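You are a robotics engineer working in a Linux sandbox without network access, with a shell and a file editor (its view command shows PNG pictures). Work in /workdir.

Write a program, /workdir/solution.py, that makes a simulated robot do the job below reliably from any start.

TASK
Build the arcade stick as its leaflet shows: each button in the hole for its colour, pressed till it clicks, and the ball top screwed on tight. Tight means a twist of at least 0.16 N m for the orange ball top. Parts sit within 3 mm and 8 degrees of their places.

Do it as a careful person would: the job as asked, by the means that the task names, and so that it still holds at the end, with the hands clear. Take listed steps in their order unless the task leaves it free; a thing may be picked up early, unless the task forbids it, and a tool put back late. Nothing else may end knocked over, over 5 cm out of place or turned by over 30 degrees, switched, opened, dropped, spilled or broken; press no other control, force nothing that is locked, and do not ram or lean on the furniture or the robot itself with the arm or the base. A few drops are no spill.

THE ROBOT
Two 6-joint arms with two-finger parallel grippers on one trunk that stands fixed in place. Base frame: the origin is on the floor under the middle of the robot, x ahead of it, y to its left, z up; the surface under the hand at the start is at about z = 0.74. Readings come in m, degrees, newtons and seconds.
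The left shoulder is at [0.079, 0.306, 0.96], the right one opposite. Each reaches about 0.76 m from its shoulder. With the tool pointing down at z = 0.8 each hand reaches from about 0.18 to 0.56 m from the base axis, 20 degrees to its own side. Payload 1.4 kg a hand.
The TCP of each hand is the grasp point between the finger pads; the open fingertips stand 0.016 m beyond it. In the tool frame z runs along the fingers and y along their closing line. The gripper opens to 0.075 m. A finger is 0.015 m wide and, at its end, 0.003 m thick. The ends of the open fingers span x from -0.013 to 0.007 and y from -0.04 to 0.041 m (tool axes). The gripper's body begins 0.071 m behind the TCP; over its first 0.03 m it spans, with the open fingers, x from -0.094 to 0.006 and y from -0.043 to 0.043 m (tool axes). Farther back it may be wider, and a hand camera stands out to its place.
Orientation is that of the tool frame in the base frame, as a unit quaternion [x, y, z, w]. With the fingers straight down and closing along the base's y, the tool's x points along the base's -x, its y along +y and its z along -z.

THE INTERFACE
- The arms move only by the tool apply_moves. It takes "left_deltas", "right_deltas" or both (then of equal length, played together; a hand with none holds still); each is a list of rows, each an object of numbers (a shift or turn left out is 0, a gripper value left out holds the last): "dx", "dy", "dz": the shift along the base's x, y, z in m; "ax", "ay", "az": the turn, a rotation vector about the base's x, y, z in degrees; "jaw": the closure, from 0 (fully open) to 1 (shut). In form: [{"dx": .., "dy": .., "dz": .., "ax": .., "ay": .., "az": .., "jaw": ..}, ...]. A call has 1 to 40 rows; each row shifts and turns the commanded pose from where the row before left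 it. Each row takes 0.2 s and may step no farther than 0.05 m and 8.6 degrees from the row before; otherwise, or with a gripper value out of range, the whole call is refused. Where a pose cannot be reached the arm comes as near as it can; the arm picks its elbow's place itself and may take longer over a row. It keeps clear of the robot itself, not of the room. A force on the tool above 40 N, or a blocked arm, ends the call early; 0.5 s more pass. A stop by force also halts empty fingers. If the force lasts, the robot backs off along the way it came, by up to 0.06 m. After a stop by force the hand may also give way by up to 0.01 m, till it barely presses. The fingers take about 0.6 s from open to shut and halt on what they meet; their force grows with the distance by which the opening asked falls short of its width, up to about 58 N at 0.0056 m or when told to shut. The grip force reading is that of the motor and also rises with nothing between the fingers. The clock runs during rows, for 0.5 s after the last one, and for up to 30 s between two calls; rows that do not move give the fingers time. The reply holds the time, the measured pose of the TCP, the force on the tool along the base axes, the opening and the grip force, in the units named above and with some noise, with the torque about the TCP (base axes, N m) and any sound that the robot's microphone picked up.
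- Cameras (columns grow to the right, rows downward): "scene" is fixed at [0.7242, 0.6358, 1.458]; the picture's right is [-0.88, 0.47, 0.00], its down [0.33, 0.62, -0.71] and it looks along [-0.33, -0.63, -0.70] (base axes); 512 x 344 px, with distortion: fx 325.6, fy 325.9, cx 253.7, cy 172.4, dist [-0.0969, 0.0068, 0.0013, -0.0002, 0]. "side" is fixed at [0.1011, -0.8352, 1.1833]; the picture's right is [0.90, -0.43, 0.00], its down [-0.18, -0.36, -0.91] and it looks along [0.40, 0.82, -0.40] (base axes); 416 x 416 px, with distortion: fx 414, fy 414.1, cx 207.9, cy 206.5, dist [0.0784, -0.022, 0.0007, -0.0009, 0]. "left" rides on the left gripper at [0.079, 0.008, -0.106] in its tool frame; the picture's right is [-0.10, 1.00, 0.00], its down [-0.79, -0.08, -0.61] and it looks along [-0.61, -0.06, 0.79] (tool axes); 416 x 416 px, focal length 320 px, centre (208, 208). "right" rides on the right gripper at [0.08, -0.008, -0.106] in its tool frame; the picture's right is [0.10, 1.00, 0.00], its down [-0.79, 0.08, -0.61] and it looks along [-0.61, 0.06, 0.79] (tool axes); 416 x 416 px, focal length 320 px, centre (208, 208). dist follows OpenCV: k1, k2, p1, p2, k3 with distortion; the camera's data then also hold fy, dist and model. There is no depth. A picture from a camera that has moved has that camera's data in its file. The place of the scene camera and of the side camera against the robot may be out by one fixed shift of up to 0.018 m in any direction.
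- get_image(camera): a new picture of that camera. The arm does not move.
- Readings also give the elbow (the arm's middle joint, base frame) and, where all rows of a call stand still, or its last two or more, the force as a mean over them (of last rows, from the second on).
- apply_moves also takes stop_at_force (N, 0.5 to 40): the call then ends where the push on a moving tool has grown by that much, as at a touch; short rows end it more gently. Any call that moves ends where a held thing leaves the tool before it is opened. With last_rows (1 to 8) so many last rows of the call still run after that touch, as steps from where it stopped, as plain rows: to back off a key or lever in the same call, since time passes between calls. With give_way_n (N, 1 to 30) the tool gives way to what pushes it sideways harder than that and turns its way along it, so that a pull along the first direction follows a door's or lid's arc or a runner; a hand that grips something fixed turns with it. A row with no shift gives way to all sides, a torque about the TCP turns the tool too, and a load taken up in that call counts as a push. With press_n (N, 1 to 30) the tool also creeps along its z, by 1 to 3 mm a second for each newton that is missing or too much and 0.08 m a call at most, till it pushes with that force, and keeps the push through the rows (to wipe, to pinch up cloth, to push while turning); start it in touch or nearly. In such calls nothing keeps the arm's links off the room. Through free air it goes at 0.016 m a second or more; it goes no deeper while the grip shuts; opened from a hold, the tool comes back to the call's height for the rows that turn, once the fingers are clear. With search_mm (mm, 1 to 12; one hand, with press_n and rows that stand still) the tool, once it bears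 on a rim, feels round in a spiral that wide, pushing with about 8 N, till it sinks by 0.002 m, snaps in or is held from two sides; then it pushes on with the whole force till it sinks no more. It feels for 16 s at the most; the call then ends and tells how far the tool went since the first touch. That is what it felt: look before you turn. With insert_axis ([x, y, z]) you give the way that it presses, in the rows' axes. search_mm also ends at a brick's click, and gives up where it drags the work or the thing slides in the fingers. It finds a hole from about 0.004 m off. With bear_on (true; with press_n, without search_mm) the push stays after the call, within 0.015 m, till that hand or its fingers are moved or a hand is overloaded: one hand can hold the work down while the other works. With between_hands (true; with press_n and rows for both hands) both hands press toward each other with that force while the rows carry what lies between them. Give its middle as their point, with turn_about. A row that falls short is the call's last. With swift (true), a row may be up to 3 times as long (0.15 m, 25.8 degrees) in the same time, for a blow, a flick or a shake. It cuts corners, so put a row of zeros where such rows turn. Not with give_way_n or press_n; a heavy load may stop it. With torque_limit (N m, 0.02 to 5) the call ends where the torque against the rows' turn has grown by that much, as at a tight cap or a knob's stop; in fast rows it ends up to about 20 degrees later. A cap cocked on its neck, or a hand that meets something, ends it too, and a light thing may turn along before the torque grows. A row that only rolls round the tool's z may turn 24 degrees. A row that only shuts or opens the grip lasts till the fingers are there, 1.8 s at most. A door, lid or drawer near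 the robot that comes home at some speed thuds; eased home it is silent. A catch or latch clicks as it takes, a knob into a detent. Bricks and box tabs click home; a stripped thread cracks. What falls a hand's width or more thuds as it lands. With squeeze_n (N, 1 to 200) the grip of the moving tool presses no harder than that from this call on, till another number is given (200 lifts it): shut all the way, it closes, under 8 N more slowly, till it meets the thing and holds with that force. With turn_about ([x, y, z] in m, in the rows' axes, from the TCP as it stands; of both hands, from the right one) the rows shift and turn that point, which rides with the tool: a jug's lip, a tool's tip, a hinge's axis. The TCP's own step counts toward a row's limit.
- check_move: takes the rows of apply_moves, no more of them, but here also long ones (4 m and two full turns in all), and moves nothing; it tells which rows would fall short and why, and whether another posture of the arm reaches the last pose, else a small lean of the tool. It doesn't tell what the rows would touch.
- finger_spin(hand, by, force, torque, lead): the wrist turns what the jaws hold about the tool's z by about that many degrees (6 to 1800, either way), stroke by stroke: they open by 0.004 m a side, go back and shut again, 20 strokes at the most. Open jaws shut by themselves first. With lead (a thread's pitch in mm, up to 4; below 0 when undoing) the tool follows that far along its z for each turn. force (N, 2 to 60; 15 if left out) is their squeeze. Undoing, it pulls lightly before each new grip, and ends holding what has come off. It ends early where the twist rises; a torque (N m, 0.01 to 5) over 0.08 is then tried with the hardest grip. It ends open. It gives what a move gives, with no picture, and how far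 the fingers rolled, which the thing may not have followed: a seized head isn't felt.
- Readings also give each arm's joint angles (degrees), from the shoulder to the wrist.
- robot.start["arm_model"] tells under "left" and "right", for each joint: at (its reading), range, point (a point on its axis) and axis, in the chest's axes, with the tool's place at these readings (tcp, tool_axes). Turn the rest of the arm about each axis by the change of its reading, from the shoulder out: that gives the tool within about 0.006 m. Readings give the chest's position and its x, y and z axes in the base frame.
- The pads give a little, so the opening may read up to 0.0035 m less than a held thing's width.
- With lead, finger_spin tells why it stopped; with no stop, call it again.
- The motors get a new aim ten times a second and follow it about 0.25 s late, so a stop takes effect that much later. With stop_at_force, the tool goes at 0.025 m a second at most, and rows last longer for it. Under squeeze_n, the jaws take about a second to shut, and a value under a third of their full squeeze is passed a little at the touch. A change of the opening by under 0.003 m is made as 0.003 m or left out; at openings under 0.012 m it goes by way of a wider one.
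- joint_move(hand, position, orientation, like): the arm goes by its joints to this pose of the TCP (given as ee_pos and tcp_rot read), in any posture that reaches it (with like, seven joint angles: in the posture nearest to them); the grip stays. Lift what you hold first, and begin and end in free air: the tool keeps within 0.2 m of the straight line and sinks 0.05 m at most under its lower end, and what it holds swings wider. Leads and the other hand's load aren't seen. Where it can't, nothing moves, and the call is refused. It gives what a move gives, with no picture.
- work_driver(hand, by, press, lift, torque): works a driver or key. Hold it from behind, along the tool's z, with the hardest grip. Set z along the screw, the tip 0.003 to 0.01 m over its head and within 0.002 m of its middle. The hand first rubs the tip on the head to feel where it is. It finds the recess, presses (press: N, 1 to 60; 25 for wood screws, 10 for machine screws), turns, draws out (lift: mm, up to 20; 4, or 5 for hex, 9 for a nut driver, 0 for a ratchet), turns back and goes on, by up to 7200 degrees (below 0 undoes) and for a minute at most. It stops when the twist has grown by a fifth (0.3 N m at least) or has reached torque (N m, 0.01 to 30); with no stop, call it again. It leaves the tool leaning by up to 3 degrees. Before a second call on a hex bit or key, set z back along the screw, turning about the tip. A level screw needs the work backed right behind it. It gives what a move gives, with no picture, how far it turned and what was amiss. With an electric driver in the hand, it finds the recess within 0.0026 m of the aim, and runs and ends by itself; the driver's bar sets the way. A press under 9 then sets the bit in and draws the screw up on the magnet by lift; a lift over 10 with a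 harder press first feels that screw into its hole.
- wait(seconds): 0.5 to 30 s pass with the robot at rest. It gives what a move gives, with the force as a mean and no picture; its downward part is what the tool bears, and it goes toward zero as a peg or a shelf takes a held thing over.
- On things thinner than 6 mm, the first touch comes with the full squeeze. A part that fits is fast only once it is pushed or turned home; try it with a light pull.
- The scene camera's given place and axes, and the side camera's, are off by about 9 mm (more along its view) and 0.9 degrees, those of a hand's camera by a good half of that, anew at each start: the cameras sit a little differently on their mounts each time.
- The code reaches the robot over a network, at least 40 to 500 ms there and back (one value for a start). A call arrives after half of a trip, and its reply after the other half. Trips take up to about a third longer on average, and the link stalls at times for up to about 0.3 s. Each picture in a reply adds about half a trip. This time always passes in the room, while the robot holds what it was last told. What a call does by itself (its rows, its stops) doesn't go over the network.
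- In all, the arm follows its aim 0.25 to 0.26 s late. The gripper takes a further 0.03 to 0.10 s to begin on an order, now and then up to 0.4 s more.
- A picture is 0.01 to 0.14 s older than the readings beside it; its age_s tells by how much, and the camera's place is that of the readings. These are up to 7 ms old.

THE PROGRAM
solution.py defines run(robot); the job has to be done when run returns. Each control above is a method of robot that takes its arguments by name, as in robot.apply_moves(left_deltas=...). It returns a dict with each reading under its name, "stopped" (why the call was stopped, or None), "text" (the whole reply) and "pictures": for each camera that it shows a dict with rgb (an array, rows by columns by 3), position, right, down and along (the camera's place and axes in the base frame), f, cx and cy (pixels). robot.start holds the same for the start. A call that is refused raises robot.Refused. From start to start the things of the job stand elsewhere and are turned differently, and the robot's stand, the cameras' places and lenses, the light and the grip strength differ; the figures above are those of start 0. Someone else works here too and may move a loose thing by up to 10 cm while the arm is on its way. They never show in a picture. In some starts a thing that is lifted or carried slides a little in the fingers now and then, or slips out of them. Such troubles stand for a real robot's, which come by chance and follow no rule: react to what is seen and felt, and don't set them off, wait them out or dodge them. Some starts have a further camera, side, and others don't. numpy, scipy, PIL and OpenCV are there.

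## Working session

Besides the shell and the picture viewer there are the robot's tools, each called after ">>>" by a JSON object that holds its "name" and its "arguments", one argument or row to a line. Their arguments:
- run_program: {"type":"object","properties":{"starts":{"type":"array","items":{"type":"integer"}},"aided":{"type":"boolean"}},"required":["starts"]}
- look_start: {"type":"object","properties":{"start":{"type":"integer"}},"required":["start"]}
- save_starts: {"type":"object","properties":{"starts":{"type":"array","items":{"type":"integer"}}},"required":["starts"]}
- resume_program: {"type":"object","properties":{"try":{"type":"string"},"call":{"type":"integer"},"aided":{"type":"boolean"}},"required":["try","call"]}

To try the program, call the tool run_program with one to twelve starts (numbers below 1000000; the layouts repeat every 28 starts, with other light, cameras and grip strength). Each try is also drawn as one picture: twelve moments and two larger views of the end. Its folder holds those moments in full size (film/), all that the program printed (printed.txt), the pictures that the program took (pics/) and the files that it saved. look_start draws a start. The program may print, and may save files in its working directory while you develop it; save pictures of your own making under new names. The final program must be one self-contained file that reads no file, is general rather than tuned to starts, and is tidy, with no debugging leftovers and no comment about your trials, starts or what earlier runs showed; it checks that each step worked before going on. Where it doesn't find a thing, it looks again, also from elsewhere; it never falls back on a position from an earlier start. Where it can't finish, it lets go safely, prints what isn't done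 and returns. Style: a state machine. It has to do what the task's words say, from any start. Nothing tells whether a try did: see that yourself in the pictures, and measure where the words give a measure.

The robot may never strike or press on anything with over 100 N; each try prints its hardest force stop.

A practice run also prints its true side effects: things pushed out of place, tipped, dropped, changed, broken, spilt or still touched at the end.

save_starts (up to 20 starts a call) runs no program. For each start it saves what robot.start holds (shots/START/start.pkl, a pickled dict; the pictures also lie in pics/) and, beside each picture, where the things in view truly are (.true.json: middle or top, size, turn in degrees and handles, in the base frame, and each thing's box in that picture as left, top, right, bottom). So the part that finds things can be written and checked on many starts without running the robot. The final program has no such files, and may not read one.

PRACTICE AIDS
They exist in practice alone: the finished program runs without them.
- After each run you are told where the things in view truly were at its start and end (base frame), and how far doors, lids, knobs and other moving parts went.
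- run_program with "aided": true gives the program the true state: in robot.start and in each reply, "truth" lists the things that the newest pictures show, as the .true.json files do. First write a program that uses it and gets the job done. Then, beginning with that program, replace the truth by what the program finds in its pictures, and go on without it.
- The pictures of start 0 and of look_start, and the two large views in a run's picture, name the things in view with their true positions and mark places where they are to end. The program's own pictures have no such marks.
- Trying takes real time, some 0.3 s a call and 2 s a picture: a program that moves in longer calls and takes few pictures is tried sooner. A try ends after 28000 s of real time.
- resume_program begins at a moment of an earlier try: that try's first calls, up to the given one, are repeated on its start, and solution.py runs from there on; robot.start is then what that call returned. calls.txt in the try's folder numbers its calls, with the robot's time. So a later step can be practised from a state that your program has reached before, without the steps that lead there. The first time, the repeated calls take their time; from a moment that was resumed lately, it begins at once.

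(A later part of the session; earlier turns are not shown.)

```bash
cd /workdir && cat src/m5_hand.py
```

```text
# ---------------------------------------------------------------------------------------------
# What a hand can do

class Setback(Exception):
    """Something did not go as planned."""


HARDEST = 200              # N; asks for the gripper's full force
STILL = np.zeros(6)
PROBE = 10 * MM            # how far a part is sent past a rim, to tell whether it follows
FEELING = 1.5              # N; the push with which a part feels its way in
FINGERTIP = 16 * MM        # beyond the TCP
BALL_OPENING = BALL.width + 20 * MM
BALL_SQUEEZE = 12          # N; the pads slip on the ball before its thread could strip
BALL_TORQUE = 0.22         # N m; a margin above the twist that makes the ball tight
SHAFT_OPENING = 32 * MM


class Hand:
    """An arm at work on the bench. The part that it holds has its guess in the tool's frame."""

    def __init__(self, arm, bench):
        self.arm, self.bench = arm, bench
        self.part, self.parked, self.tours = None, False, 0

    # -- getting about

    def look(self):
        reply = self.arm.link.call('get_image', camera=self.arm.side)
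        return View(reply['pictures'][self.arm.side], self.arm)

    def balls(self, opening=None):
        balls = hand_balls(self.arm, max(self.arm.opening, opening or 0))
        if self.part:
            points = carry(self.part.guess.pose, self.part.shape.hull())
            balls = np.vstack([balls, np.c_[points, np.zeros(len(points))]])
        return balls

    def expect(self, stopped):
        if stopped:
            raise Setback(f'the {self.arm.side} arm {stopped}')

    def travel(self, pose, opening=None):
        arm, self.parked = self.arm, False
        arm.get_in_step()
        path = find_path(arm, arm.q, arm.joints_for(pose), self.balls(opening), self.bench.solids())
        if path is None:
            raise Setback(f'the {arm.side} arm finds no free way')
        self.expect(arm.follow(path, opening=opening))
        if length(step_between(arm.command, arm.reading) / np.repeat([25 * MM, 6 * DEG], 3)) > 1:
            arm.in_step = False
            raise Setback(f'the {arm.side} arm falls short')

    def come_above(self, tool, opening=None, height=HOVER):
        self.travel(shift(*way_up(tool) * height) @ tool, opening)

    def rise(self, height=HOVER):
        """Lifts the tool, as far as the arm reaches."""
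        arm = self.arm
        q = arm.joints_for(rigid(np.eye(3), np.linspace(0, height, 6)[:, None] * way_up(arm.pose)) @ arm.pose)
        self.expect(arm.follow(q[:max(np.cumprod(arm.slack(q) > 0).sum(), 2)]))

    def station(self, heading, reach, height, pitch):
        """A pose of the tool round the arm's base; the heading counts toward the arm's own side."""
        heading *= np.sign(self.arm.chain.base[1]) * DEG
        place = self.arm.chain.base + [reach * np.cos(heading), reach * np.sin(heading), height]
        return tool_pose(place, heading, pitch * DEG)

    def park(self):
        if not self.parked:
            self.travel(self.station(60, 0.24, 1.0, 0))
            self.parked = True

    def views_from(self, poses):
        """Looks from those of the poses that the hand can get to."""
        for pose in poses:
            try:
                self.travel(pose, None if self.part else FULL_OPENING)
            except Setback:
                continue
            yield self.look()

    def views_of(self, target, nearest, count):
        self.tours += 1
        return self.views_from(vantages(self.arm, self.balls(FULL_OPENING), self.bench.solids(),
                                        target, nearest, count, self.tours))

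    def survey(self, swing):
        """Looks all round from high up; swing (degrees) turns the whole tour."""
        rounds = (0.25, 0.95, -17), (0.24, 1.03, 6), (0.41, 0.97, 12)
        return self.views_from(self.station(heading + swing, *pose)
                               for k, pose in enumerate(rounds)
                               for heading in range(100 - 12 * k, -55, -35)[::(-1) ** k])

    def get_clear(self):
        """Lifts the hand off what it may touch, with its part if it still holds that freely."""
        if self.part and (self.has_lost() or self.part.shape is BALL and self.is_caught()):
            self.part = None
        if not self.part:
            self.arm.grip(self.arm.opening + FINGER_ROOM)
        self.rise(np.clip(TABLE + 0.16 - self.arm.pose[2, 3], 0, 0.08))

    # -- taking and leaving parts

    def watch(self, part, drift):
        """Measures a loose part anew, after the camera may have drifted by so much."""
        points = carry(part.guess.pose, part.shape.hull())
        view = unobstructed(self.look(), self.bench, points, part)
        part.guess = part.guess.widened(columns(*[drift] * 3, 0, 0, 0))
        if part.shape is not REST and view.shows(view.project(points), 2, BY_THING).mean() < 0.6:
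            return
        fit = fit_part(view, part.shape, part.guess)
        if fit.score < 0.3 or fit.surprise > 5:
            self.bench.loose.remove(part)
            raise Setback(f'the {part.name} is not where it was seen')
        part.guess = fit

    def take(self, part, tool):
        arm, shape = self.arm, part.shape
        grasp, up = invert(part.guess.pose) @ tool, way_up(tool)
        self.come_above(tool, shape.width + FINGER_ROOM)
        blur = transfer(arm.camera(arm.q)[:3, 3], part.guess.pose[:3, 3]) @ arm.doubt(arm.q)
        part.guess = part.guess.widened(blur * np.repeat([[1], [0]], 3, 0), columns(3 * MM, 3 * MM, 0, 0, 0, 0))
        self.watch(part, 0.3 * MM)
        for height in (18 * MM, 0, 0):
            target = shift(*up * height) @ part.guess.pose @ grasp
            miss = length(target[:3, 3] - arm.pose[:3, 3])
            if miss > 2 * MM:
                self.expect(arm.descend(target))
                self.watch(part, 0.3 * MM + 0.005 * miss)
        self.bench.loose.remove(part)
        self.expect(arm.grip(0, squeeze_n=HARDEST))
        if not -5 * MM < arm.opening - shape.width < 2 * MM:
            raise Setback(f'the fingers have missed the {part.name}')
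        self.part = Part(part.name, shape, squared(shape, part.guess.carried(invert(arm.pose))))
        self.loosen(0.6 * MM, DEG)
        self.rise()

    def loosen(self, slide, tilt):
        """Allows for the held part having slid between the pads and turned about their line."""
        pivot = transfer(self.part.place, self.part.guess.pose[:3, 3])
        self.part.guess = self.part.guess.widened(columns(slide, 0.3 * MM, slide, 0, 0, 0),
                                                  pivot @ columns(0, 0, 0, 0.5 * DEG, tilt, 0.5 * DEG))

    def has_lost(self):
        return self.arm.opening < self.part.shape.width - 6 * MM

    def held_in(self, view):
        """The held part as the view shows it."""
        part = self.part
        if self.has_lost():
            raise Setback(f'the {part.name} has slipped out')
        fit = fit_part(view, part.shape, part.guess.carried(view.tool))
        if fit.score < 0.25 or fit.surprise > 3.5:
            self.loosen(3 * MM, 10 * DEG)
            fit = fit_part(view, part.shape, part.guess.carried(view.tool), draws=120)
            if fit.score < 0.2:
                raise Setback(f'the {part.name} cannot be made out in the fingers')
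            part.guess = fit.carried(invert(view.tool))
            self.loosen(0.3 * MM, DEG)
        return fit

    def let_go(self):
        part, self.part = self.part, None
        self.expect(self.arm.grip(part.shape.width + FINGER_ROOM))
        self.rise()

    def set_down(self, tool):
        """Sets the part on the table, where it would be with the tool at this pose."""
        arm, part = self.arm, self.part
        spot = tool @ part.guess.pose
        self.come_above(tool)
        view = self.look()
        inside = invert(view.tool) @ self.held_in(view).pose
        self.expect(arm.descend(shift(z=-3 * MM) @ spot @ invert(inside)))
        left = displaced(spot, step_between(spot, arm.pose @ inside) * [1, 1, 0, 0, 0, 1])
        guess = Guess(left, columns(MM, MM, 0.5 * MM, 0, 0, 2 * DEG * (part.shape is REST)))
        self.bench.loose.append(Part(part.name, part.shape, guess, part.shape is not BALL and tilt_of(left) < DEG))
        self.let_go()

    # -- fitting parts

    def aim(self, step):
        """Looks at the held part and the case. Returns the tool's pose, as a function of the
        part's height, that has the part above its seat."""
        view = self.look()
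        held = self.held_in(view)
        case = case_in(view.without([carry(held.seen, step.shape.hull())]), self.bench)
        if case is None or case.sought > 30 and case.share < 0.5:
            raise Setback('the case is not where it was seen')
        likes = step.seat(case.pose, 0) @ step.shape.likes
        seat = likes[(likes[:, :3, :3] * held.pose[:3, :3]).sum((1, 2)).argmax()]
        if step.shape is not REST:
            seat = seat @ turn('z', bearing((invert(seat) @ held.pose)[:3, 0]))
        tool = seat @ invert(held.pose) @ view.tool
        q = self.arm.joints_for(shift(z=step.release) @ tool)[None]
        if self.arm.slack(q) < 0 or clearance(self.arm, q, hand_balls(self.arm, self.arm.opening),
                                              self.bench.solids()) < -3 * MM:
            raise Setback(f'the {step.name} has shifted too far in the fingers')
        return lambda height: shift(z=height) @ tool

    def feel_in(self, tool_at, rim, widths):
        """Lowers the part on to a rim and, if need be, rubs it about on it. True once it is past."""
        arm, rows = self.arm, np.arange(1, 41)
        for width in widths:
            if width:
                spiral = width * MM * np.sin(rows * np.pi / 40) * np.exp(2j * np.pi * rows / 7 + 1j * width)
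                self.expect(arm.bear(shift(spiral.real, spiral.imag) @ tool_at(rim), -FEELING * UP))
            self.expect(arm.descend(tool_at(rim - PROBE)))
            if arm.pose[2, 3] < tool_at(rim - PROBE / 3)[2, 3]:
                return True
        return False

    def is_caught(self):
        """Whether the held part stays where it is under a light pull."""
        before = self.arm.pose
        self.expect(self.arm.go(shift(z=12 * MM) @ before, stride=3 * MM))
        return self.arm.pose[2, 3] - before[2, 3] < 4 * MM

    def insert(self, step, tool):
        """Puts the part into its seat, where it would be let go with the tool at this pose."""
        arm, top = self.arm, step.rims[0]
        above = shift(z=top - step.release) @ tool
        self.travel(shift(z=25 * MM) @ above)
        for widths in ((0, 3, 4.5), (0, 4, 6), (0, 5, 7)):
            self.expect(arm.descend(shift(z=12 * MM) @ above))
            tool_at = self.aim(step)
            if all(self.feel_in(tool_at, rim, widths) for rim in step.rims) or (
                    step.shape is BALL and self.is_caught()):
                self.expect(arm.descend(tool_at(step.release)))
                return self.let_go()
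            above = tool_at(top)
            self.expect(arm.go(shift(z=22 * MM) @ above, stride=5 * MM))
        raise Setback(f'the {step.name} does not go in')

    def press(self, tool):
        """Presses with the shut fingers, harder and harder. True once something has clicked."""
        arm = self.arm
        tool = tool @ shift(x=np.clip(35 * MM * tool[2, 0], -6 * MM, 6 * MM))      # to their lowest edge
        self.come_above(tool, 0, 20 * MM)
        self.expect(arm.descend(tool))
        arm.link.sounds.clear()
        for force in (15, 21, 28):
            ramp = force * np.r_[np.linspace(0, 1, 8), 1, 1, 0.6, 0.3, 0]
            self.expect(arm.bear(np.tile(tool, (len(ramp), 1, 1)), -ramp[:, None] * UP))
            if clicked := any('snap' in sound or 'click' in sound for sound in arm.link.sounds):
                break
        self.rise(35 * MM)
        return clicked

    def come_to(self, tool, opening):
        """Goes down to a pose that is meant against the case. Returns the correction that it needed."""
        self.come_above(tool, opening)
        case = case_in(self.look(), self.bench)
        if case is None or case.sought > 30 and case.share < 0.5:
            raise Setback('the case is not where it was seen')
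        correction = case.pose @ invert(self.bench.case)
        self.expect(self.arm.descend(correction @ tool))
        return correction

    def screw(self, stroke):
        """Turns the ball, stroke by stroke, till its twist has twice in a row stopped the hand."""
        arm, middle, stops = self.arm, len(stroke) // 2, 0
        stroke = arm.joints_for(self.come_to(stroke[middle], BALL_OPENING) @ stroke)
        for _ in range(650 // len(stroke)):
            reached = length(stroke - arm.q).argmin()
            self.expect(arm.follow(stroke[:reached + 1:2][::-1], swing=8.3 * DEG))
            self.expect(arm.rows([STILL], opening=0, squeeze_n=BALL_SQUEEZE))
            if abs(arm.opening - BALL.width) > 5 * MM:
                raise Setback('the fingers have missed the ball top')
            stopped = arm.follow(stroke, torque_limit=BALL_TORQUE)
            arm.grip(BALL_OPENING)
            if stopped and 'torque' not in stopped:
                self.expect(stopped)
            stops = stops + 1 if stopped else 0
            if stops == 2:
                return self.rise()
            arm.get_in_step()
        raise Setback('the ball top does not get tight')

    def drag(self, tool, way):
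        """Slides the case over the table by its shaft, pulling harder till it has come along."""
        arm = self.arm
        self.come_to(tool, SHAFT_OPENING)
        self.expect(arm.grip(0, squeeze_n=HARDEST))
        if not 5 * MM < arm.opening < 17 * MM:
            raise Setback('the fingers have missed the shaft')
        start = arm.pose
        for force in np.arange(0, 20, 1.5):
            self.expect(arm.bear((shift(*way) @ start)[None], force * unit(way), stride=3 * MM))
            if (arm.pose - start)[:3, 3] @ unit(way) > length(way) - 3 * MM:
                break
        self.expect(arm.grip(SHAFT_OPENING))
        self.rise()


def squared(shape, inside):
    """The guess at a part in the tool's frame, once the pads have centred and squared it."""
    middle, rotation = carry(inside.pose, shape.middle[None])[0], inside.pose[:3, :3]
    across = rotation @ unit(rotation[1] * shape.faces)
    swing = transfer(middle, inside.pose[:3, 3]) @ np.r_[0, -middle[1], 0, np.cross(across, [0, 1, 0])]
    return Guess(displaced(inside.pose, swing), inside.doubt * np.c_[[1, 0, 1, 1, 1, 1]])
```

```bash
cd /workdir && cat src/m0_head.py src/m1_arm.py
```

```text
"""Builds the arcade stick as its leaflet shows.

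The program is a state machine (see Builder). It finds the case, calibrates the arms against
the rings printed on it, surveys the table for the parts, and then fits them in the leaflet's
order. Every part is measured before it is taken, in the hand, and once more where it sits.
Lengths are in metres and angles in radians, unless a name or a factor says otherwise.
"""
import copy
import itertools
from collections import Counter
from dataclasses import dataclass

import cv2
import numpy as np
from scipy import ndimage
from scipy.spatial.transform import Rotation

MM = 1e-3
DEG = np.pi / 180
UP = np.array([0.0, 0.0, 1.0])
SIDES = ('left', 'right')

# The case, in its own frame: origin in the middle of its top, x toward the buttons and
# y toward the stripes.
TABLE = 0.74
CASE_HALF = np.array([150, 100]) * MM
CASE_HEIGHT = 56 * MM
STICK = np.array([-95, 15]) * MM
SMALL_HOLES = np.array([(-125, 77), (-60, 77)]) * MM
BIG_HOLES = np.array([(-5, 22), (36, 34), (77, 34), (118, 26),
                      (-5, -20), (36, -8), (77, -8), (118, -16)]) * MM
PEGS = np.array([(-80, -74), (80, -74)]) * MM
RINGS = ([(c, 15.55 * MM) for c in SMALL_HOLES] + [(c, 18.55 * MM) for c in BIG_HOLES]
         + [(STICK, 33.65 * MM)])
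STRIPES = np.array([(-30, 141, 90.3, 5), (-20, 141, 81, 3.5)]) * MM   # x from, x to, y, width


# ---------------------------------------------------------------------------------------------
# Rigid transforms, as (stacks of) 4 x 4 matrices

def rigid(rotation, position):
    rotation, position = np.asarray(rotation, float), np.asarray(position, float)
    pose = np.zeros(np.broadcast_shapes(rotation.shape[:-2], position.shape[:-1]) + (4, 4))
    pose[..., :3, :3], pose[..., :3, 3], pose[..., 3, 3] = rotation, position, 1
    return pose


def shift(x=0.0, y=0.0, z=0.0):
    return rigid(np.eye(3), np.stack(np.broadcast_arrays(x, y, z), -1))


def turn(axis, angle):
    """A turn about the axis 'x', 'y' or 'z'."""
    i, j = {'x': (1, 2), 'y': (2, 0), 'z': (0, 1)}[axis]
    pose = np.tile(np.eye(4), np.shape(angle) + (1, 1))
    pose[..., i, i] = pose[..., j, j] = np.cos(angle)
    pose[..., j, i], pose[..., i, j] = np.sin(angle), -np.sin(angle)
    return pose


def invert(pose):
    back = np.swapaxes(pose[..., :3, :3], -1, -2)
    return rigid(back, -(back @ pose[..., :3, 3:])[..., 0])


def carry(pose, points):
    """Points (n x 3) taken along by a pose, or by each of a stack of poses."""
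    return points @ np.swapaxes(pose[..., :3, :3], -1, -2) + pose[..., None, :3, 3]


def displaced(pose, step):
    """The pose, shifted by step[:3] and turned about its own origin by step[3:] (base axes)."""
    step = np.asarray(step, float)
    spin = Rotation.from_rotvec(step[..., 3:].reshape(-1, 3)).as_matrix()
    spin = spin.reshape(step.shape[:-1] + (3, 3))
    return rigid(spin @ pose[..., :3, :3], pose[..., :3, 3] + step[..., :3])


def step_between(start, end):
    """The step for which displaced(start, step) is end."""
    spin = end[..., :3, :3] @ np.swapaxes(start[..., :3, :3], -1, -2)
    angles = Rotation.from_matrix(spin.reshape(-1, 3, 3)).as_rotvec()
    return np.concatenate([end[..., :3, 3] - start[..., :3, 3],
                           angles.reshape(spin.shape[:-1])], -1)


def length(vectors):
    return np.linalg.norm(vectors, axis=-1)


def unit(vectors):
    return vectors / (length(vectors)[..., None] + 1e-12)


def tilt_of(pose):
    """The angle between a pose's z and the vertical."""
    return np.arccos(np.clip(pose[..., 2, 2], -1, 1))


def bearing(vector):
    return np.arctan2(vector[..., 1], vector[..., 0])


def wrap(angle):
    return (angle + np.pi) % (2 * np.pi) - np.pi


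def cross_matrix(v):
    return np.array([[0, -v[2], v[1]], [v[2], 0, -v[0]], [-v[1], v[0], 0]])


def transfer(source, target):
    """Maps a step about the point source to the same motion as a step about the point target."""
    matrix = np.eye(6)
    matrix[:3, 3:] = -cross_matrix(np.asarray(target) - source)
    return matrix


def columns(*spreads):
    """Steps (as columns) along and about the base's axes, one for each spread that is not zero."""
    return np.diag(spreads)[:, np.nonzero(spreads)[0]]


@dataclass
class Guess:
    """A pose, with the steps (as columns; one standard deviation each) by which it may be off."""
    pose: np.ndarray
    doubt: np.ndarray

    def carried(self, pose):
        return Guess(pose @ self.pose, np.kron(np.eye(2), pose[:3, :3]) @ self.doubt)

    def widened(self, *doubts):
        vectors, values, _ = np.linalg.svd(np.hstack((self.doubt,) + doubts), full_matrices=False)
        return Guess(self.pose, (vectors * values)[:, values > 1e-7])


FINGERS_DOWN = turn('y', np.pi)


def tool_pose(position, heading, pitch):
    """The tool, with its fingers leaning by pitch from straight down toward the heading."""
    return rigid(np.eye(3), position) @ turn('z', heading) @ turn('y', -pitch) @ FINGERS_DOWN


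@dataclass
class Solid:
    """A box (three half sizes) or a drum along z (radius, half height) round its pose's origin."""
    pose: np.ndarray
    half: tuple

    def distance(self, points):
        local = abs((points - self.pose[:3, 3]) @ self.pose[:3, :3])
        if len(self.half) == 2:
            local = np.stack([np.hypot(local[..., 0], local[..., 1]), local[..., 2]], -1)
        beyond = local - self.half
        return length(np.maximum(beyond, 0)) + np.minimum(beyond.max(-1), 0)

    def corners(self):
        if len(self.half) == 3:
            return carry(self.pose, box_corners(np.negative(self.half), self.half))
        return carry(self.pose, np.vstack([circle(self.half[0], z * self.half[1], 16) for z in (-1, 1)]))


def box_corners(low, high):
    return np.array(list(itertools.product(*zip(low, high))), float)


def circle(radius, height, count):
    angle = np.linspace(0, 2 * np.pi, count, endpoint=False)
    return np.c_[radius * np.cos(angle), radius * np.sin(angle), np.full(count, height)]


def drum(pose, radius, low, high):
    return Solid(pose @ shift(z=(low + high) / 2), (radius, (high - low) / 2))


def block(pose, low, high):
    low, high = np.array(low), np.array(high)
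    return Solid(pose @ shift(*(low + high) / 2), tuple((high - low) / 2))


# ---------------------------------------------------------------------------------------------
# The arms: kinematics, calibration and motion

class Chain:
    """The nominal kinematics of an arm. Points in the arm's plane are complex: reach + i height."""

    def __init__(self, start, side):
        model = start['arm_model'][side]
        joints = [0, 1, 3, 4, 5, 6]
        chest = rigid(np.transpose(start['chest axes']), start['chest position'])
        points = carry(chest, np.array(model['point'])[joints])
        sense = np.array([-np.sign(model['axis'][0][2]), 1, 1, 1, 1, 1])
        at = np.array(model['at'])[joints] * sense * DEG
        axis = chest[:3, :3] @ model['axis'][5]
        wrist = points[4] + axis * ((points[5] - points[4]) @ axis)
        self.limits = np.sort(np.array(model['range'])[joints].T * sense * DEG, axis=0)
        self.base = points[0] * [1, 1, 0]
        flat = carry(turn('z', at[0]), np.vstack([points[1:4], wrist]) - self.base) @ [1, 0, 1j]
        self.shoulder = flat[0]
        self.links = np.diff(flat) * np.exp(1j * np.cumsum(at[1:4]))
        self.first_pose = chest @ rigid(np.transpose(model['tool_axes']), model['tcp'])
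        self.hand = -carry(invert(self.first_pose), wrist[None])[0]

    def flat_joints(self, q):
        """The elbow, the forearm's end and the wrist's middle in the arm's plane."""
        return self.shoulder + np.cumsum(self.links * np.exp(-1j * np.cumsum(q[..., 1:4], -1)), -1)

    def joint_places(self, q):
        flat, heading = self.flat_joints(q), -q[..., :1]
        return self.base + np.stack([flat.real * np.cos(heading), flat.real * np.sin(heading),
                                     flat.imag], -1)

    def forward(self, q):
        return (rigid(np.eye(3), self.joint_places(q)[..., 2, :]) @ turn('z', -q[..., 0])
                @ turn('y', q[..., 1:4].sum(-1) - np.pi) @ turn('x', q[..., 4] - np.pi / 2)
                @ turn('z', q[..., 5]) @ FINGERS_DOWN @ shift(*self.hand))

    def inverse(self, pose):
        """The joint angles for a pose; out of reach, those of the stretched arm."""
        wrist = pose[..., :3, 3] - pose[..., :3, :3] @ self.hand - self.base
        q1 = -np.arctan2(wrist[..., 1], wrist[..., 0])
        m = turn('z', q1) @ pose @ FINGERS_DOWN
        total = np.arctan2(m[..., 0, 2], m[..., 2, 2]) + np.pi
        q5 = np.pi / 2 - np.arcsin(np.clip(m[..., 1, 2], -1, 1))
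        q6 = np.arctan2(m[..., 1, 0], m[..., 1, 1])
        upper, fore, last = self.links
        span = length(wrist[..., :2]) + 1j * wrist[..., 2] - last * np.exp(-1j * total)
        span = span - self.shoulder
        bend = (abs(span) ** 2 - abs(upper) ** 2 - abs(fore) ** 2) / (2 * abs(upper * fore))
        q3 = np.angle(fore / upper) + np.arccos(np.clip(bend, -1, 1))
        q2 = np.angle((upper + fore * np.exp(-1j * q3)) / span)
        return np.stack([q1, q2, q3, total - q2 - q3, q5, q6], -1)

    def slack(self, q):
        """How far the joints are from their limits, and the elbow from being nearly straight."""
        to_limits = np.minimum(q - self.limits[0], self.limits[1] - q).min(-1)
        bend = q[..., 2] - np.angle(self.links[1] / self.links[0])
        return np.minimum(to_limits, (bend - 14 * DEG) / 2)

    def gravity(self, q):
        """Rough torques (N m) of the arm's weight on its joints 2 to 5."""
        elbow, forearm, wrist = np.moveaxis(self.flat_joints(q).real, -1, 0)
        lean, roll = q[..., 1:4].sum(-1), q[..., 4]
        hand = wrist + 0.069 * np.sin(lean) * np.sin(roll)
        joints = [self.shoulder.real, elbow, forearm]
        masses = [(1.0, (joints[0] + elbow) / 2), (0.9, (elbow + forearm) / 2),
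                  (0.4, (forearm + wrist) / 2), (1.05, hand)]
        torques = [sum(m * (r - joints[k]) for m, r in masses[k:]) for k in range(3)]
        return 9.81 * np.stack(torques + [-1.05 * 0.069 * np.cos(lean) * np.cos(roll)], -1)


# What lies between an arm's readings and its true pose: a step of its base, offsets of its six
# joints, the give of joints 2 to 5 per N m, and a step of its camera on the tool.
BASE, OFFSETS, GIVE, MOUNT = slice(0, 6), slice(6, 12), slice(12, 16), slice(16, 22)
ERROR_MEAN = np.r_[0, 0, 0, 0, -0.9 * DEG, 0, np.zeros(6),
                   np.array([0.05, 0.02, 0.33, 0.65]) * DEG, np.zeros(6)]
ERROR_SPREAD = np.r_[[4 * MM] * 3, np.array([0.25, 0.4, 0.4]) * DEG,
                     np.array([0.4, 0.5, 0.4, 3.3, 1.8, 3.0, 0.02, 0.04, 0.12, 0.15]) * DEG,
                     [5 * MM] * 3, [0.5 * DEG] * 3]
UNMODELLED = np.r_[[0.4 * MM] * 3, [0.07 * DEG] * 3]
BACKLASH = 0.1 * DEG
STIFFNESS = np.array([80, 80, 80, 10, 10, 10])   # of the joints' servos, N m per radian


class Arm:
    """One arm. Poses are true ones unless they are called readings."""

    def __init__(self, link, side):
        self.link, self.side = link, side
        self.chain = Chain(link.state, side)
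        self.given_mount = invert(self.chain.first_pose) @ camera_pose(link.state['pictures'][side])
        self.pivot = tool_pose(self.chain.base + [0.29, 0, 0.8], 0, 0)
        self.errors, self.error_spread = ERROR_MEAN.copy(), np.diag(ERROR_SPREAD)
        self.sightings, self.finger_fit, self.calibrated = [], None, False
        self.command, self.in_step = self.reading, False
        self.shunned = []      # poses of the tool at which something has gone wrong

    # -- the error model

    def bent(self, q, errors):
        give = errors[..., GIVE] * self.chain.gravity(q)
        return q + errors[..., OFFSETS] + np.pad(give, [(0, 0)] * (give.ndim - 1) + [(1, 1)])

    def base_pose(self, errors):
        """The arm's base, which is set so that the tool is about right at the pivot."""
        there = self.chain.forward(self.bent(self.chain.inverse(self.pivot), errors))
        return (displaced(rigid(np.eye(3), self.pivot[:3, 3]), errors[..., BASE])
                @ rigid(np.eye(3), -there[..., :3, 3]))

    def true_pose(self, q, errors=None):
        errors = self.errors if errors is None else errors
        return self.base_pose(errors) @ self.chain.forward(self.bent(q, errors))

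    def joints_for(self, pose):
        """The joint readings at which the tool truly has the pose."""
        wanted = self.chain.inverse(invert(self.base_pose(self.errors)) @ pose)
        q = wanted - self.errors[OFFSETS]
        for _ in range(2):
            q = q + wanted - self.bent(q, self.errors)
        return q

    def slack(self, q):
        bend = self.bent(q, self.errors)[..., 2] - np.angle(self.chain.links[1] / self.chain.links[0])
        return np.minimum(self.chain.slack(q), (bend - 10 * DEG) / 2)

    def mount(self, errors=None):
        return displaced(self.given_mount, (self.errors if errors is None else errors)[..., MOUNT])

    def camera(self, q, errors=None):
        return self.true_pose(q, errors) @ self.mount(errors)

    def play(self, q):
        """Steps of the camera (as columns) that the error model cannot foresee."""
        camera, tool = self.camera(q)[:3, 3], self.true_pose(q)[:3, 3]
        return np.c_[transfer(tool, camera) * UNMODELLED,
                     transfer(self.chain.base, camera)[:, 5] * BACKLASH]

    def doubt(self, q):
        """Steps of the camera (as columns) that span all that is unknown about its pose."""
        trials = self.camera(q, self.errors + 0.1 * self.error_spread.T)
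        return np.c_[10 * step_between(self.camera(q), trials).T, self.play(q)]

    def calibrate(self, case, case_spread):
        """Fits the errors to the sightings of the case and of the fingers; returns the case's pose."""
        q = np.array([s.q for s in self.sightings])
        seen = case @ np.array([s.camera for s in self.sightings])
        weights = np.array([np.linalg.inv(np.linalg.cholesky(s.noise)) for s in self.sightings])
        spread = np.r_[ERROR_SPREAD, case_spread]
        mean = np.r_[ERROR_MEAN, np.zeros(6)]

        def misfits(x):
            x = x * spread + mean
            moved = displaced(case, x[:, None, 22:]) @ invert(case) @ seen
            steps = step_between(moved, self.camera(q, x[:, None, :22]))
            steps = (weights @ steps[..., None])[..., 0]
            if self.finger_fit is None:
                return steps
            mount, weight = self.finger_fit
            fingers = step_between(mount, self.mount(x[:, :22])) @ weight.T
            return np.concatenate([steps, fingers[:, None]], 1)

        x = np.zeros(len(mean))
        for tolerance in (1e4, 1e4, 100, 30, 30, 30):
            trials = misfits(x + 1e-3 * np.eye(len(x) + 1, len(x), -1))
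            trust = 1 / np.sqrt(1 + (trials[0] ** 2).sum(-1, keepdims=True) / tolerance)
            slope = ((trials[1:] - trials[0]) * trust / 1e-3).reshape(len(x), -1)
            information = slope @ slope.T + np.eye(len(x))
            x = x - np.linalg.solve(information, slope @ (trials[0] * trust).ravel() + x)
        self.errors = (x * spread + mean)[:22]
        self.error_spread = ERROR_SPREAD[:, None] * np.linalg.cholesky(
            np.linalg.inv(information)[:22, :22])
        self.misfits = length(trials[0])
        self.calibrated = (self.misfits < 4).sum() > max(5, 0.7 * len(self.misfits))
        return displaced(case, x[22:] * case_spread)

    # -- readings

    def read(self, name):
        return self.link.state[f'{self.side}_{name}']

    @property
    def reading(self):
        return rigid(Rotation.from_quat(self.read('tcp_rot')).as_matrix(), self.read('ee_pos'))

    @property
    def q(self):
        return self.chain.inverse(self.reading)

    @property
    def pose(self):
        return self.true_pose(self.q)

    @property
    def opening(self):
        return self.read('gripper_width')

    # -- motion

    def rows(self, steps, opening=None, **options):
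        """Plays steps of the commanded pose; returns why they were stopped, if they were.

        The robot rounds each row, so what is lost in one is made up in the next.
        """
        rows, wanted, command = [], self.command, self.command
        for step in steps:
            wanted = displaced(wanted, step)
            row = np.rint(step_between(command, wanted) / ROW_UNITS / ROW_GRAIN) * ROW_GRAIN
            command = displaced(command, row * ROW_UNITS)
            rows.append(dict(zip(('dx', 'dy', 'dz', 'ax', 'ay', 'az'), row.round(4).tolist())))
        if opening is not None:
            rows[0]['jaw'] = float(np.clip(1 - opening / FULL_OPENING, 0, 1))
        for first in range(0, len(rows), 40):
            reply = self.link.call('apply_moves', **{f'{self.side}_deltas': rows[first:first + 40]},
                                   **options)
            if reply['stopped']:
                self.command, self.in_step = self.reading, False
                return reply['stopped']
        self.command = command
        return None

    def get_in_step(self):
        """In free air, makes the robot's commanded pose and the one kept here the same again."""
        if not self.in_step:
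            self.command = self.reading
            self.link.call('joint_move', hand=self.side, position=self.read('ee_pos'),
                           orientation=self.read('tcp_rot'), like=self.read('joint angles'))
            self.in_step = True

    def follow(self, path, stride=40 * MM, swing=7 * DEG, **options):
        """Goes through the joint readings of the path."""
        steps, last = [], self.command
        for pose in self.chain.forward(np.atleast_2d(path)):
            step = step_between(last, pose)
            count = int(max(length(step[:3]) / stride, length(step[3:]) / swing)) + 1
            steps += [step / count] * count
            last = pose
        return self.rows(steps, **options)

    def go(self, pose, **options):
        """Commands a pose nearby; friction leaves the tool a little short of it."""
        return self.follow(self.joints_for(pose), **options)

    def descend(self, pose, **options):
        """Goes on down slowly, sideways first. The tool keeps its lag, so it ends at the pose."""
        step = step_between(self.reading, self.chain.forward(self.joints_for(pose)))
        count = max(int(abs(step[2]) / (2.5 * MM)), 1) + 1
        level = step * [1, 1, 0, 1, 1, 1]
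        early = min(count, int(max(length(level[:3]) / (2 * MM), length(level[3:]) / DEG)) + 1)
        return self.rows([(step - level) / count + level * (k < early) / early for k in range(count)],
                         **options)

    def bear(self, poses, forces, **options):
        """Goes through poses at which the tool is held up, and pushes there with the forces."""
        q = self.joints_for(poses)
        nudged = self.chain.forward(q[:, None] + 1e-4 * np.eye(6))[..., :3, 3]
        levers = (nudged - self.chain.forward(q)[:, None, :3, 3]) / 1e-4
        torques = (levers @ np.asarray(forces)[..., None])[..., 0]
        return self.follow(q + torques / STIFFNESS, **options)

    def grip(self, opening, **options):
        """Works the fingers where the tool is, with no pull left in the joints."""
        lag = step_between(self.command, self.reading)
        count = int(max(length(lag[:3]) / (30 * MM), length(lag[3:]) / (7 * DEG))) + 1
        self.rows([lag / count] * count)
        return self.rows([np.zeros(6)], opening=opening, **options)


ROW_UNITS = np.array([1, 1, 1, DEG, DEG, DEG])
ROW_GRAIN = np.repeat([1e-4, 0.01], 3)
FULL_OPENING = 75 * MM


class Link:
    """The robot, with its newest readings and what its microphone has picked up."""

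    def __init__(self, robot):
        self.robot, self.state, self.sounds = robot, dict(robot.start), []

    def call(self, name, **arguments):
        reply = getattr(self.robot, name)(**arguments)
        self.state.update(reply)
        if reply.get('heard'):
            self.sounds.append(str(reply['heard']))
        return reply
```

```bash
cd /workdir && cat src/m4_bench.py src/m4b_find.py
```

```text
# ---------------------------------------------------------------------------------------------
# The job, and what is known about the things on the table

@dataclass
class Step:
    """A step of the leaflet. Heights are those of the part's foot above the case's top."""
    name: str
    shape: Shape
    place: np.ndarray
    home: float
    rims: tuple            # the heights at which the part has to slip into or over something
    release: float         # the height at which it is let go
    care: float            # how much a leaning tool is to be avoided

    def seat(self, case, height=None):
        return case @ shift(*self.place, self.home if height is None else height)


def button_step(colour, shape, place):
    return Step(f'{colour} button', shape, place, -21 * MM, (0.0,), -10 * MM, 1.0)


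SHAFT_TIP, SHAFT_SHOULDER = 42 * MM, 32 * MM
STEPS = (
    [button_step(*step) for step in zip(('white', 'purple'), [SMALL_BUTTON] * 2, SMALL_HOLES)]
    + [button_step(colour, BIG_BUTTON, place) for colour, place in zip(
        ('red', 'yellow', 'green', 'blue', 'green', 'blue', 'red', 'yellow'), BIG_HOLES)]
    + [Step('shaft cover', COVER, STICK, 0.0, (SHAFT_TIP, SHAFT_SHOULDER), 12 * MM, 4.0),
       Step('dust washer', WASHER, STICK, 0.0, (COVER.height,), 12 * MM, 4.0),
       Step('ball top', BALL, STICK, SHAFT_SHOULDER, (SHAFT_TIP,), 36 * MM, 4.0),
       Step('palm rest', REST, PEGS.mean(0), 0.0, (8 * MM,), -3 * MM, 2.0)])
SHAPES = {step.name: step.shape for step in STEPS}


@dataclass(eq=False)
class Part:
    name: str
    shape: Shape
    guess: Guess
    studied: bool = False      # whether it has been looked at from close by where it lies

    @property
    def place(self):
        return carry(self.guess.pose, self.shape.middle[None])[0]


ARM_BASES = np.array([(0.06, 0.3), (0.06, -0.3)])
ROBOT_BODY = ([block(np.eye(4), (-0.11, -0.43, 0.80), (0.165, 0.43, 0.877)),
               drum(shift(-0.08), 0.05, 0.87, 1.6)]
              + [drum(shift(*base), 0.05, 0.87, 1.0) for base in ARM_BASES])


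class Bench:
    """The case, the parts fitted to it, the loose parts and whatever else is in the way."""

    def __init__(self):
        self.case, self.fitted, self.loose = None, [], []
        self.terrain = self.rack = None       # the rack is where the washer was first seen

    @property
    def steps(self):
        """The steps that are still to do."""
        return STEPS[len(self.fitted):]

    def missing(self):
        """The names of the parts that are needed and whose places are not known."""
        needed = Counter(step.name for step in self.steps)
        return list((needed - Counter(part.name for part in self.loose)).elements())

    def with_case(self, case):
        other = copy.copy(self)
        other.case = case
        return other

    def on_case(self):
        """Solids of what stands on the case."""
        solids = [drum(self.case @ shift(*STICK), 4.5 * MM, 0, SHAFT_TIP)]
        solids += [drum(self.case @ shift(*peg), 4 * MM, 0, 8 * MM) for peg in PEGS]
        return solids + [solid for step in self.fitted
                         for solid in step.shape.solids(step.seat(self.case))]

    def case_solid(self):
        return block(self.case, np.r_[-CASE_HALF, -CASE_HEIGHT], np.r_[CASE_HALF, 0])

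    def things(self, without=None):
        """Solids of the things of the job."""
        solids = [solid for part in self.loose if part is not without
                  for solid in part.shape.solids(part.guess.pose)]
        return solids if self.case is None else solids + [self.case_solid()] + self.on_case()

    def solids(self, without=None):
        return self.things(without) + ROBOT_BODY + [self.terrain] * (self.terrain is not None)


# ---------------------------------------------------------------------------------------------
# Finding the loose parts, and what else is on the table

WASHER_RACK = 14 * MM        # the washer comes on a board with rails of this height
BOARD_REACH = 90 * MM        # of that board, round the washer

# Colours, as log(red / green) and log(blue / green), with their spreads.
TINTS = {'red': (1.25, -0.4, 0.4, 0.4), 'yellow': (0.23, -1.7, 0.2, 0.65),
         'green': (-0.7, -0.8, 0.4, 0.4), 'blue': (-0.35, 0.55, 0.35, 0.35),
         'purple': (0.6, 0.7, 0.3, 0.4), 'orange': (0.75, -1.5, 0.2, 0.6),
         'white': (0.04, -0.1, 0.13, 0.22), 'black': (0.18, -0.28, 0.35, 0.5),
         'wood': (0.23, -0.42, 0.13, 0.22), 'brown': (0.5, -0.45, 0.2, 0.25)}

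# For each kind of part: its colour, the height at which to look for it, the radius of a spot
# that it fills, and a radius beyond it (mm).
LOOKS = {**{f'{colour} button': (colour, 20, 11, 28)
            for colour in ('red', 'yellow', 'green', 'blue', 'purple', 'white')},
         'ball top': ('orange', 20, 11, 28), 'dust washer': ('white', 11, 20, 32),
         'shaft cover': ('black', 11, 8, 24), 'palm rest': ('brown', 11, 0, 0)}

PATCH = CELL * np.moveaxis(np.mgrid[-28:29, -28:29], 0, -1)


def averaged(image, region):
    """For each cell of a map, its mean over a region of the PATCH round that cell."""
    margin = min(np.argwhere(region).min(), len(region) - 1 - np.argwhere(region).max())
    kernel = np.float32(region[margin:len(region) - margin, margin:len(region) - margin])
    return cv2.filter2D(np.float32(image), -1, kernel / kernel.sum(), borderType=cv2.BORDER_CONSTANT)


def ring(inner, outer):
    return (length(PATCH) >= inner) & (length(PATCH) <= outer)


def likeness(logs, shown, colour):
    """How much (up to 1) a map, given by the logarithms of its colours, shows a colour."""
    if colour == 'brown':
        return np.clip(logs @ [5, -10, 5], -1, 0.5)
    red, blue, red_spread, blue_spread = TINTS[colour]
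    like = np.exp(-((logs[..., 0] - logs[..., 1] - red) / red_spread) ** 2
                  - ((logs[..., 2] - logs[..., 1] - blue) / blue_spread) ** 2)
    if colour in ('white', 'black'):
        light, around = logs[..., 2] if colour == 'white' else logs.max(2), ring(25 * MM, 45 * MM)
        contrast = light - averaged(light * shown, around) / (averaged(shown, around) + 1e-4)
        like = like * np.clip(2 * contrast if colour == 'white' else -1.5 * contrast - 0.3, 0, 1)
    return like


def in_sight(view, points, bench):
    """Whether the view shows points, which the case or the robot's body may hide."""
    toward = unit(view.eye - points)
    shown = view.shows(view.project(points), 3) & (toward[..., 2] > np.sin(17 * DEG))
    points, toward, clear = points[shown], toward[shown], True
    for solid in (bench.case_solid(), ROBOT_BODY[0]):
        for height in solid.pose[2, 3] + solid.half[2] * np.array([-0.7, 0.2, 0.95]):
            way = np.maximum(height - points[:, 2:], 0) / toward[:, 2:]
            clear = clear & (solid.distance(points + way * toward) > 0)
    shown[shown] = clear
    return shown


def beyond_case(bench, places):
    return (abs((places - bench.case[:2, 3]) @ bench.case[:2, :2]) - CASE_HALF).max(-1)


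def ground(bench, places):
    """The level of the table, or of the case's top, at places."""
    return TABLE + CASE_HEIGHT * (beyond_case(bench, places) < 0)


def colour_maps(views, bench, height, colours):
    """Maps of colours, as the views show them at a height over the ground; and where they do."""
    points = np.dstack([MAP_POINTS, ground(bench, MAP_POINTS) + height])
    sums, total = np.zeros((len(colours),) + points.shape[:2]), np.zeros(points.shape[:2])
    for view in views:
        shown = in_sight(view, points, bench)
        image = sample(cv2.GaussianBlur(view.rgb, (0, 0), 1), view.project(points), cv2.INTER_LINEAR)
        weight = shown * (0.3 / length(points - view.eye)) ** 2
        sums += [weight * likeness(np.log(image + 8), shown, colour) for colour in colours]
        total += weight
    return dict(zip(colours, sums / (total + 0.1))), total > 0


def spot_votes(image, inner, outer):
    """How much a spot stands out against all sides."""
    sector = np.rint(bearing(PATCH) / (30 * DEG)) % 12
    sides = [averaged(image, ring(outer, outer + 14 * MM) & (sector == k)) for k in range(12)]
    return averaged(image, ring(0, inner)) - np.max(sides, 0)


def bar_votes(image, yaw):
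    """How much a bar of the palm rest's size stands out against both sides."""
    local = PATCH @ turn('z', yaw)[:2, :2]
    beyond = (abs(local) - REST.half[:2]).max(-1)
    sides = [averaged(image, (beyond > 0) & (beyond < 25 * MM) & (sign * local[..., 1] > 0))
             for sign in (-1, 1)]
    return averaged(image, beyond < 0) - np.max(sides, 0)


def likely_places(views, bench, names):
    """For each kind of part, where the views seem to show it: each a place and a yaw, the best first."""
    maps = {}
    for height in {LOOKS[name][1] for name in names}:
        colours = sorted({LOOKS[name][0] for name in names if LOOKS[name][1] == height})
        maps[height], seen = colour_maps(views, bench, height * MM, colours + ['wood'])
    floor = (maps[height]['wood'] > 0.15) | ~seen | (beyond_case(bench, MAP_POINTS) < 0)
    free = ((length(MAP_POINTS[..., None, :] - ARM_BASES).min(-1) < 0.77)
            & (abs(beyond_case(bench, MAP_POINTS)) > 6 * MM))
    for solid in bench.on_case():
        free &= solid.distance(np.dstack([MAP_POINTS, np.full(free.shape, solid.pose[2, 3])])) > 4 * MM
    holes = carry(bench.case, np.pad(np.vstack([SMALL_HOLES, BIG_HOLES]), [(0, 0), (0, 1)]))[:, :2]
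    places = {}
    for name in names:
        colour, height, inner, outer = LOOKS[name]
        if inner:
            votes = spot_votes(maps[height][colour], inner * MM, outer * MM)[None]
        else:
            votes = np.array([bar_votes(maps[height][colour], yaw) for yaw in np.arange(0, 180, 5) * DEG])
        best = votes.max(0) * free * averaged(floor, ring(30 * MM, 60 * MM))
        if colour == 'black':
            best *= length(MAP_POINTS[..., None, :] - holes).min(-1) > 26 * MM
        cells = np.argwhere((best == cv2.dilate(best, np.ones((9, 9)))) & (best > 0.12))
        places[name] = [(MAP_POINTS[i, j], votes[:, i, j].argmax() * np.pi / len(votes))
                        for i, j in cells[np.argsort(-best[tuple(cells.T)])][:12]]
    return places


def unobstructed(view, bench, points, part=None):
    """The view with those things masked that stand between it and the points of a part."""
    points = points[::len(points) // 24 + 1]
    way = points[:, None] + (view.eye - points)[:, None] * np.linspace(0.12, 1, 30)[:, None] ** 1.5
    return view.without(solid.corners() for solid in bench.things(part)
                        if solid.distance(way).min() < 0 < solid.distance(points).mean())


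def best_views(views, bench, points, count, part=None):
    """The views that show the points of a part best, taken from places apart from each other."""
    middle, chosen = points.mean(0), []
    merits = [in_sight(view, points, bench).mean() ** 2 / length(middle - view.eye) for view in views]
    for k in np.argsort(merits)[::-1]:
        if merits[k] > max(0.3 * max(merits), 0.5) and len(chosen) < count and all(
                length(views[k].eye - view.eye) > 30 * MM for view in chosen):
            view = unobstructed(views[k], bench, points, part)
            chosen += [view] * bool(view.shows(view.project(points), 2, BY_THING).mean() > 0.5)
    return chosen


def has_colour(view, points, colour):
    """Whether the view shows the colour, rather than the grey of the case, within the points."""
    inside = cv2.fillConvexPoly(0 * view.hidden, cv2.convexHull(np.int32(view.project(points))), 1)
    around = cv2.dilate(inside, np.ones((25, 25))) - inside
    inside, around = (view.rgb[mask > view.hidden] for mask in (inside, around))
    if not len(inside) or not len(around):
        return False
    logs = np.log(np.median(inside, 0) + 8)
    contrast = logs.mean() - np.log(np.percentile(around, 30) + 8)
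    if colour in ('white', 'black'):
        return contrast > 0 if colour == 'white' else contrast < -0.15
    own, grey = (length(logs[::2] - logs[1] - TINTS[name][:2]) for name in (colour, 'white'))
    return own < 1.4 * grey


def fit_in_views(views, shape, guess, draws):
    """Fits a part to one view after the other; its score is then the mean over the views."""
    scores = []
    for view in views:
        blur = transfer(view.eye, guess.pose[:3, 3]) @ view.arm.doubt(view.q)
        guess = fit_part(view, shape, guess, draws, blur)
        scores.append(guess.score - 0.004 * guess.surprise ** 2)
        if max(scores) < 0.2 * len(scores):
            break
    guess.score = sum(scores) / (len(views) + 0.3)
    return guess


def resting_guesses(shape, place, yaw, level):
    """The ways in which a part may lie at a place, the usual one first."""
    levels = [level + WASHER_RACK, level] if shape is WASHER and level == TABLE else [level]
    ways = [(yaw, tilt, level) for level in levels for tilt in shape.stands]
    ways += [(turned, tilt, level) for tilt in shape.lies
             for turned in np.arange(0, 180 if shape.reversible else 360, 30) * DEG]
    for turned, tilt, level in ways:
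        middle = shift(*place) @ turn('z', turned) @ turn('y', tilt)
        pose = shape.resting(middle @ shift(z=-shape.height / 2), level)
        swing = 10 * DEG if tilt in shape.lies else 3 * DEG * (shape is REST)
        pivot = transfer(np.r_[place, level], pose[:3, 3])
        yield Guess(pose, pivot @ columns(6 * MM, 6 * MM, 0.5 * MM, 0, 0, swing))


def examine(views, bench, shape, place, yaw, habit, part=None):
    """How the views show a part to lie at about a place; or None.

    habit is the edge score by which the usual way of lying is preferred to the others.
    """
    guesses = list(resting_guesses(shape, place, yaw, ground(bench, place)))
    views = best_views(views, bench, carry(guesses[0].pose, shape.hull()), 3, part)
    if not views:
        return None
    fits = [fit_in_views(views, shape, guess, 6) for guess in guesses]
    for fit in fits[1:]:
        fit.score -= habit
    return max(fits, key=lambda fit: fit.score)


def find_parts(views, bench, names, habit):
    """Looks for a loose part for each of the names, and notes on the bench those that it finds."""
    kinds = [name for name in LOOKS if name in names]
    for name, places in likely_places(views, bench, kinds).items():
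        shape, count, fits = SHAPES[name], names.count(name), []
        for place, yaw in places:
            taken = [part.place for part in bench.loose] + [fit.pose[:3, 3] for fit in fits if fit.score > 0.4]
            if sum(fit.score > 0.55 for fit in fits) < count and all(
                    length(place - other[:2]) > 22 * MM for other in taken):
                fits += filter(None, [examine(views, bench, shape, place, yaw, habit)])
        fits = sorted((fit for fit in fits if fit.score > 0.38), key=lambda fit: -fit.score)
        bench.loose += [Part(name, shape, fit, 'button' in name and fit.score > 0.5 and tilt_of(fit.pose) < DEG)
                        for fit in fits[:count]]


def find_hole(views, bench, centre):
    """The direction in which the views show the hole of the ball with that centre; or None."""
    rng = np.random.default_rng(0)
    directions = unit(rng.normal(size=(6000, 3)))
    across = unit(np.cross(directions, rng.normal(size=(6000, 3))))
    rim = circle(1, 0, 8)[:, :2] @ np.stack([across, np.cross(directions, across)], 1)
    mouths = centre + BALL.middle[2] * directions
    sums, total = 0, 0.3
    for view in views:
        fit = fit_in_views([view], BALL, Guess(shift(*centre - BALL.middle), columns(MM, MM, MM, 0, 0, 0)), 1)
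        places = mouths + fit.seen[:3, 3] + BALL.middle - centre
        red = np.log(cv2.GaussianBlur(view.rgb[..., 0], (0, 0), 0.8) + 8)
        inner, outer = (sample(red, view.project(places[:, None] + radius * rim), cv2.INTER_LINEAR)
                        for radius in (1.6 * MM, 5 * MM))
        facing = (unit(view.eye - places) * directions).sum(1)
        weight = np.clip(facing - 0.3, 0, 1) * in_sight(view, places, bench) * (fit.score > 0.25)
        sums, total = sums + weight * (outer.min(1) - inner.mean(1)), total + weight
    darkness = sums / total
    if np.max(darkness) < 0.12:
        return None
    near = directions @ directions[darkness.argmax()] > np.cos(20 * DEG)
    return unit(np.maximum(darkness - darkness.max() / 2, 0) * near @ directions)


def case_in(view, bench):
    """The case as the view shows it between what stands on it, near where it is thought to be."""
    view = view.without(solid.corners() for solid in bench.on_case())
    return fit_case(view, Guess(bench.case, columns(MM, MM, 0, 0, 0, 0.3 * DEG)))


def fit_at_seat(view, bench, step, height):
    """Whether the view shows a part in its seat at a height; if not, how it hangs above it, if so."""
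    head, seat = step.shape.head, step.seat(bench.case, height)
    points = carry(seat, head.hull())
    case = case_in(view.without([points]), bench)
    if case is None or not view.shows(view.project(points), 2).mean() > 0.3:
        return False, None
    there, swing = step.seat(case.pose, height), DEG * (head is REST)
    view = unobstructed(view, bench, points)
    play = columns(*np.full(3, 0.6 * MM if case.matched > 40 else 1.2 * MM), 0, 0, swing / 2)
    home = fit_part(view, head, Guess(there, play), draws=4)
    raised = shift(z=(step.rims[0] - height) / 2) @ there
    tilts = transfer(carry(raised, head.middle[None])[0], raised[:3, 3]) @ columns(0, 0, 0, 5 * DEG, 5 * DEG, swing)
    slack = np.c_[columns(0.8 * MM, 0.8 * MM, (step.rims[0] - height) / 3, 0, 0, 0), tilts[:, :3 * (head is not BALL)]]
    askew = fit_part(view, head, Guess(raised, slack), draws=60)
    for fit in (home, askew):
        fit.score *= has_colour(view, carry(fit.seen, head.hull()), LOOKS[step.name][0])
    if home.score > max(0.28, askew.score - 0.12) and home.surprise < 4:
        return True, None
    askew.pose = bench.case @ invert(case.pose) @ askew.pose
    return False, askew if askew.score > 0.4 else None


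def hull_of(cells):
    """The cells of the map within the convex hull of some."""
    hull = np.zeros(cells.shape, np.uint8)
    return cv2.fillConvexPoly(hull, cv2.convexHull(np.int32(np.argwhere(cells)[:, ::-1])), 1) > 0


class Terrain:
    """Where the table is bare, and how high the things that are no part of the job may be."""

    def __init__(self, views, bench):
        points = np.dstack([MAP_POINTS, np.full(MAP_POINTS.shape[:2], TABLE + 10 * MM)])
        known = np.min([solid.distance(points) for solid in bench.things()], 0) < 18 * MM
        points[..., 2] = TABLE
        wood, seen = np.zeros(known.shape), np.zeros(known.shape, bool)
        for view in views:
            view = view.without(carry(part.guess.pose, part.shape.hull()) for part in bench.loose
                                if view.frames(view.project(part.place), -40))
            shown = in_sight(view, points, bench)
            logs = np.log(sample(view.rgb, view.project(points), cv2.INTER_LINEAR) + 8)
            shown &= logs.mean(2) > 3.2
            wood, seen = np.maximum(wood, shown * likeness(logs, shown, 'wood')), seen | shown
        labels, _ = ndimage.label(ndimage.binary_opening(ndimage.median_filter(wood, 3) > 0.4) | known)
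        self.bare = labels == np.bincount(labels[known]).argmax()
        self.firm = hull_of(known)         # between things that stand on it, the table is surely there
        taken = ndimage.binary_opening(seen & ~self.bare & hull_of(self.bare))
        heights = taken * (25 * MM + 2 * CELL * ndimage.distance_transform_edt(taken))
        levels = np.arange(27) * 2 * CELL
        self.field = 2 * CELL * ndimage.distance_transform_edt(
            ndimage.maximum_filter(heights, 2)[::2, ::2, None] <= levels)
        self.low = np.r_[MAP_CORNER, TABLE]

    def distance(self, points):
        cells = np.moveaxis(points - self.low, -1, 0) / (2 * CELL)
        return ndimage.map_coordinates(self.field, cells, order=1, cval=1.0) - CELL

    def is_bare(self, points):
        return ndimage.map_coordinates(self.bare, ((points[:, :2] - MAP_CORNER) / CELL).T, order=0)

    def corners(self):
        return self.low + np.outer([0, 2 * CELL], self.field.shape)


def free_places(bench, solids, needed):
    """Places spread over the bare table, near the case, with so much room round them."""
    room = CELL * ndimage.distance_transform_edt(bench.terrain.bare)
    points = np.dstack([MAP_POINTS, np.full(room.shape, TABLE + 10 * MM)])
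    for solid in solids:
        room = np.minimum(room, solid.distance(points))
    reach = length(MAP_POINTS[..., None, :] - ARM_BASES).min(-1)
    merit = np.minimum(room, needed + 30 * MM) - 0.3 * abs(reach - 0.38) - 0.1 * beyond_case(bench, MAP_POINTS)
    merit[(room < needed) | (abs(reach - 0.4) > 0.2) | (MAP_POINTS[..., 0] < 0.2) | ~bench.terrain.firm] = -np.inf
    places = []
    while len(places) < 12 and merit.max() > -np.inf:
        places.append(MAP_POINTS[np.unravel_index(merit.argmax(), merit.shape)])
        merit[length(MAP_POINTS - places[-1]) < 80 * MM] = -np.inf
    return places


def spots_for(bench, part, lying):
    """Poses in which a part can be set down: standing, and if need be on its side."""
    shape, solids = part.shape, bench.solids(part)
    if bench.rack is not None:
        solids.append(drum(shift(*bench.rack), BOARD_REACH, -0.1, 0.1))
    places = free_places(bench, solids, min(length(shape.hull()[:, :2]).max(), 55 * MM) + 25 * MM)
    ways = [(place, yaw * DEG, 0.0) for place in places for yaw in range(0, 180, 20 if shape is REST else 180)]
    if lying:
        ways += [(place, yaw * DEG, tilt) for place in places[:3] for yaw in range(0, 360, 45)
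                 for tilt in ((np.pi / 2,) if shape is BALL else shape.lies)]
    spots = [shape.resting(shift(*place) @ turn('z', yaw) @ turn('y', tilt) @ shift(z=-shape.height / 2), TABLE)
             for place, yaw, tilt in ways]
    if shape is REST:
        line = np.linspace(-1, 1, 12)[:, None] * [REST.half[0], 0, 0] + REST.middle
        spots = [spot for spot in spots
                 if min(solid.distance(carry(spot, line)).min() for solid in solids) > 40 * MM
                 and bench.terrain.is_bare(carry(spot, line)).all()]
    return spots
```

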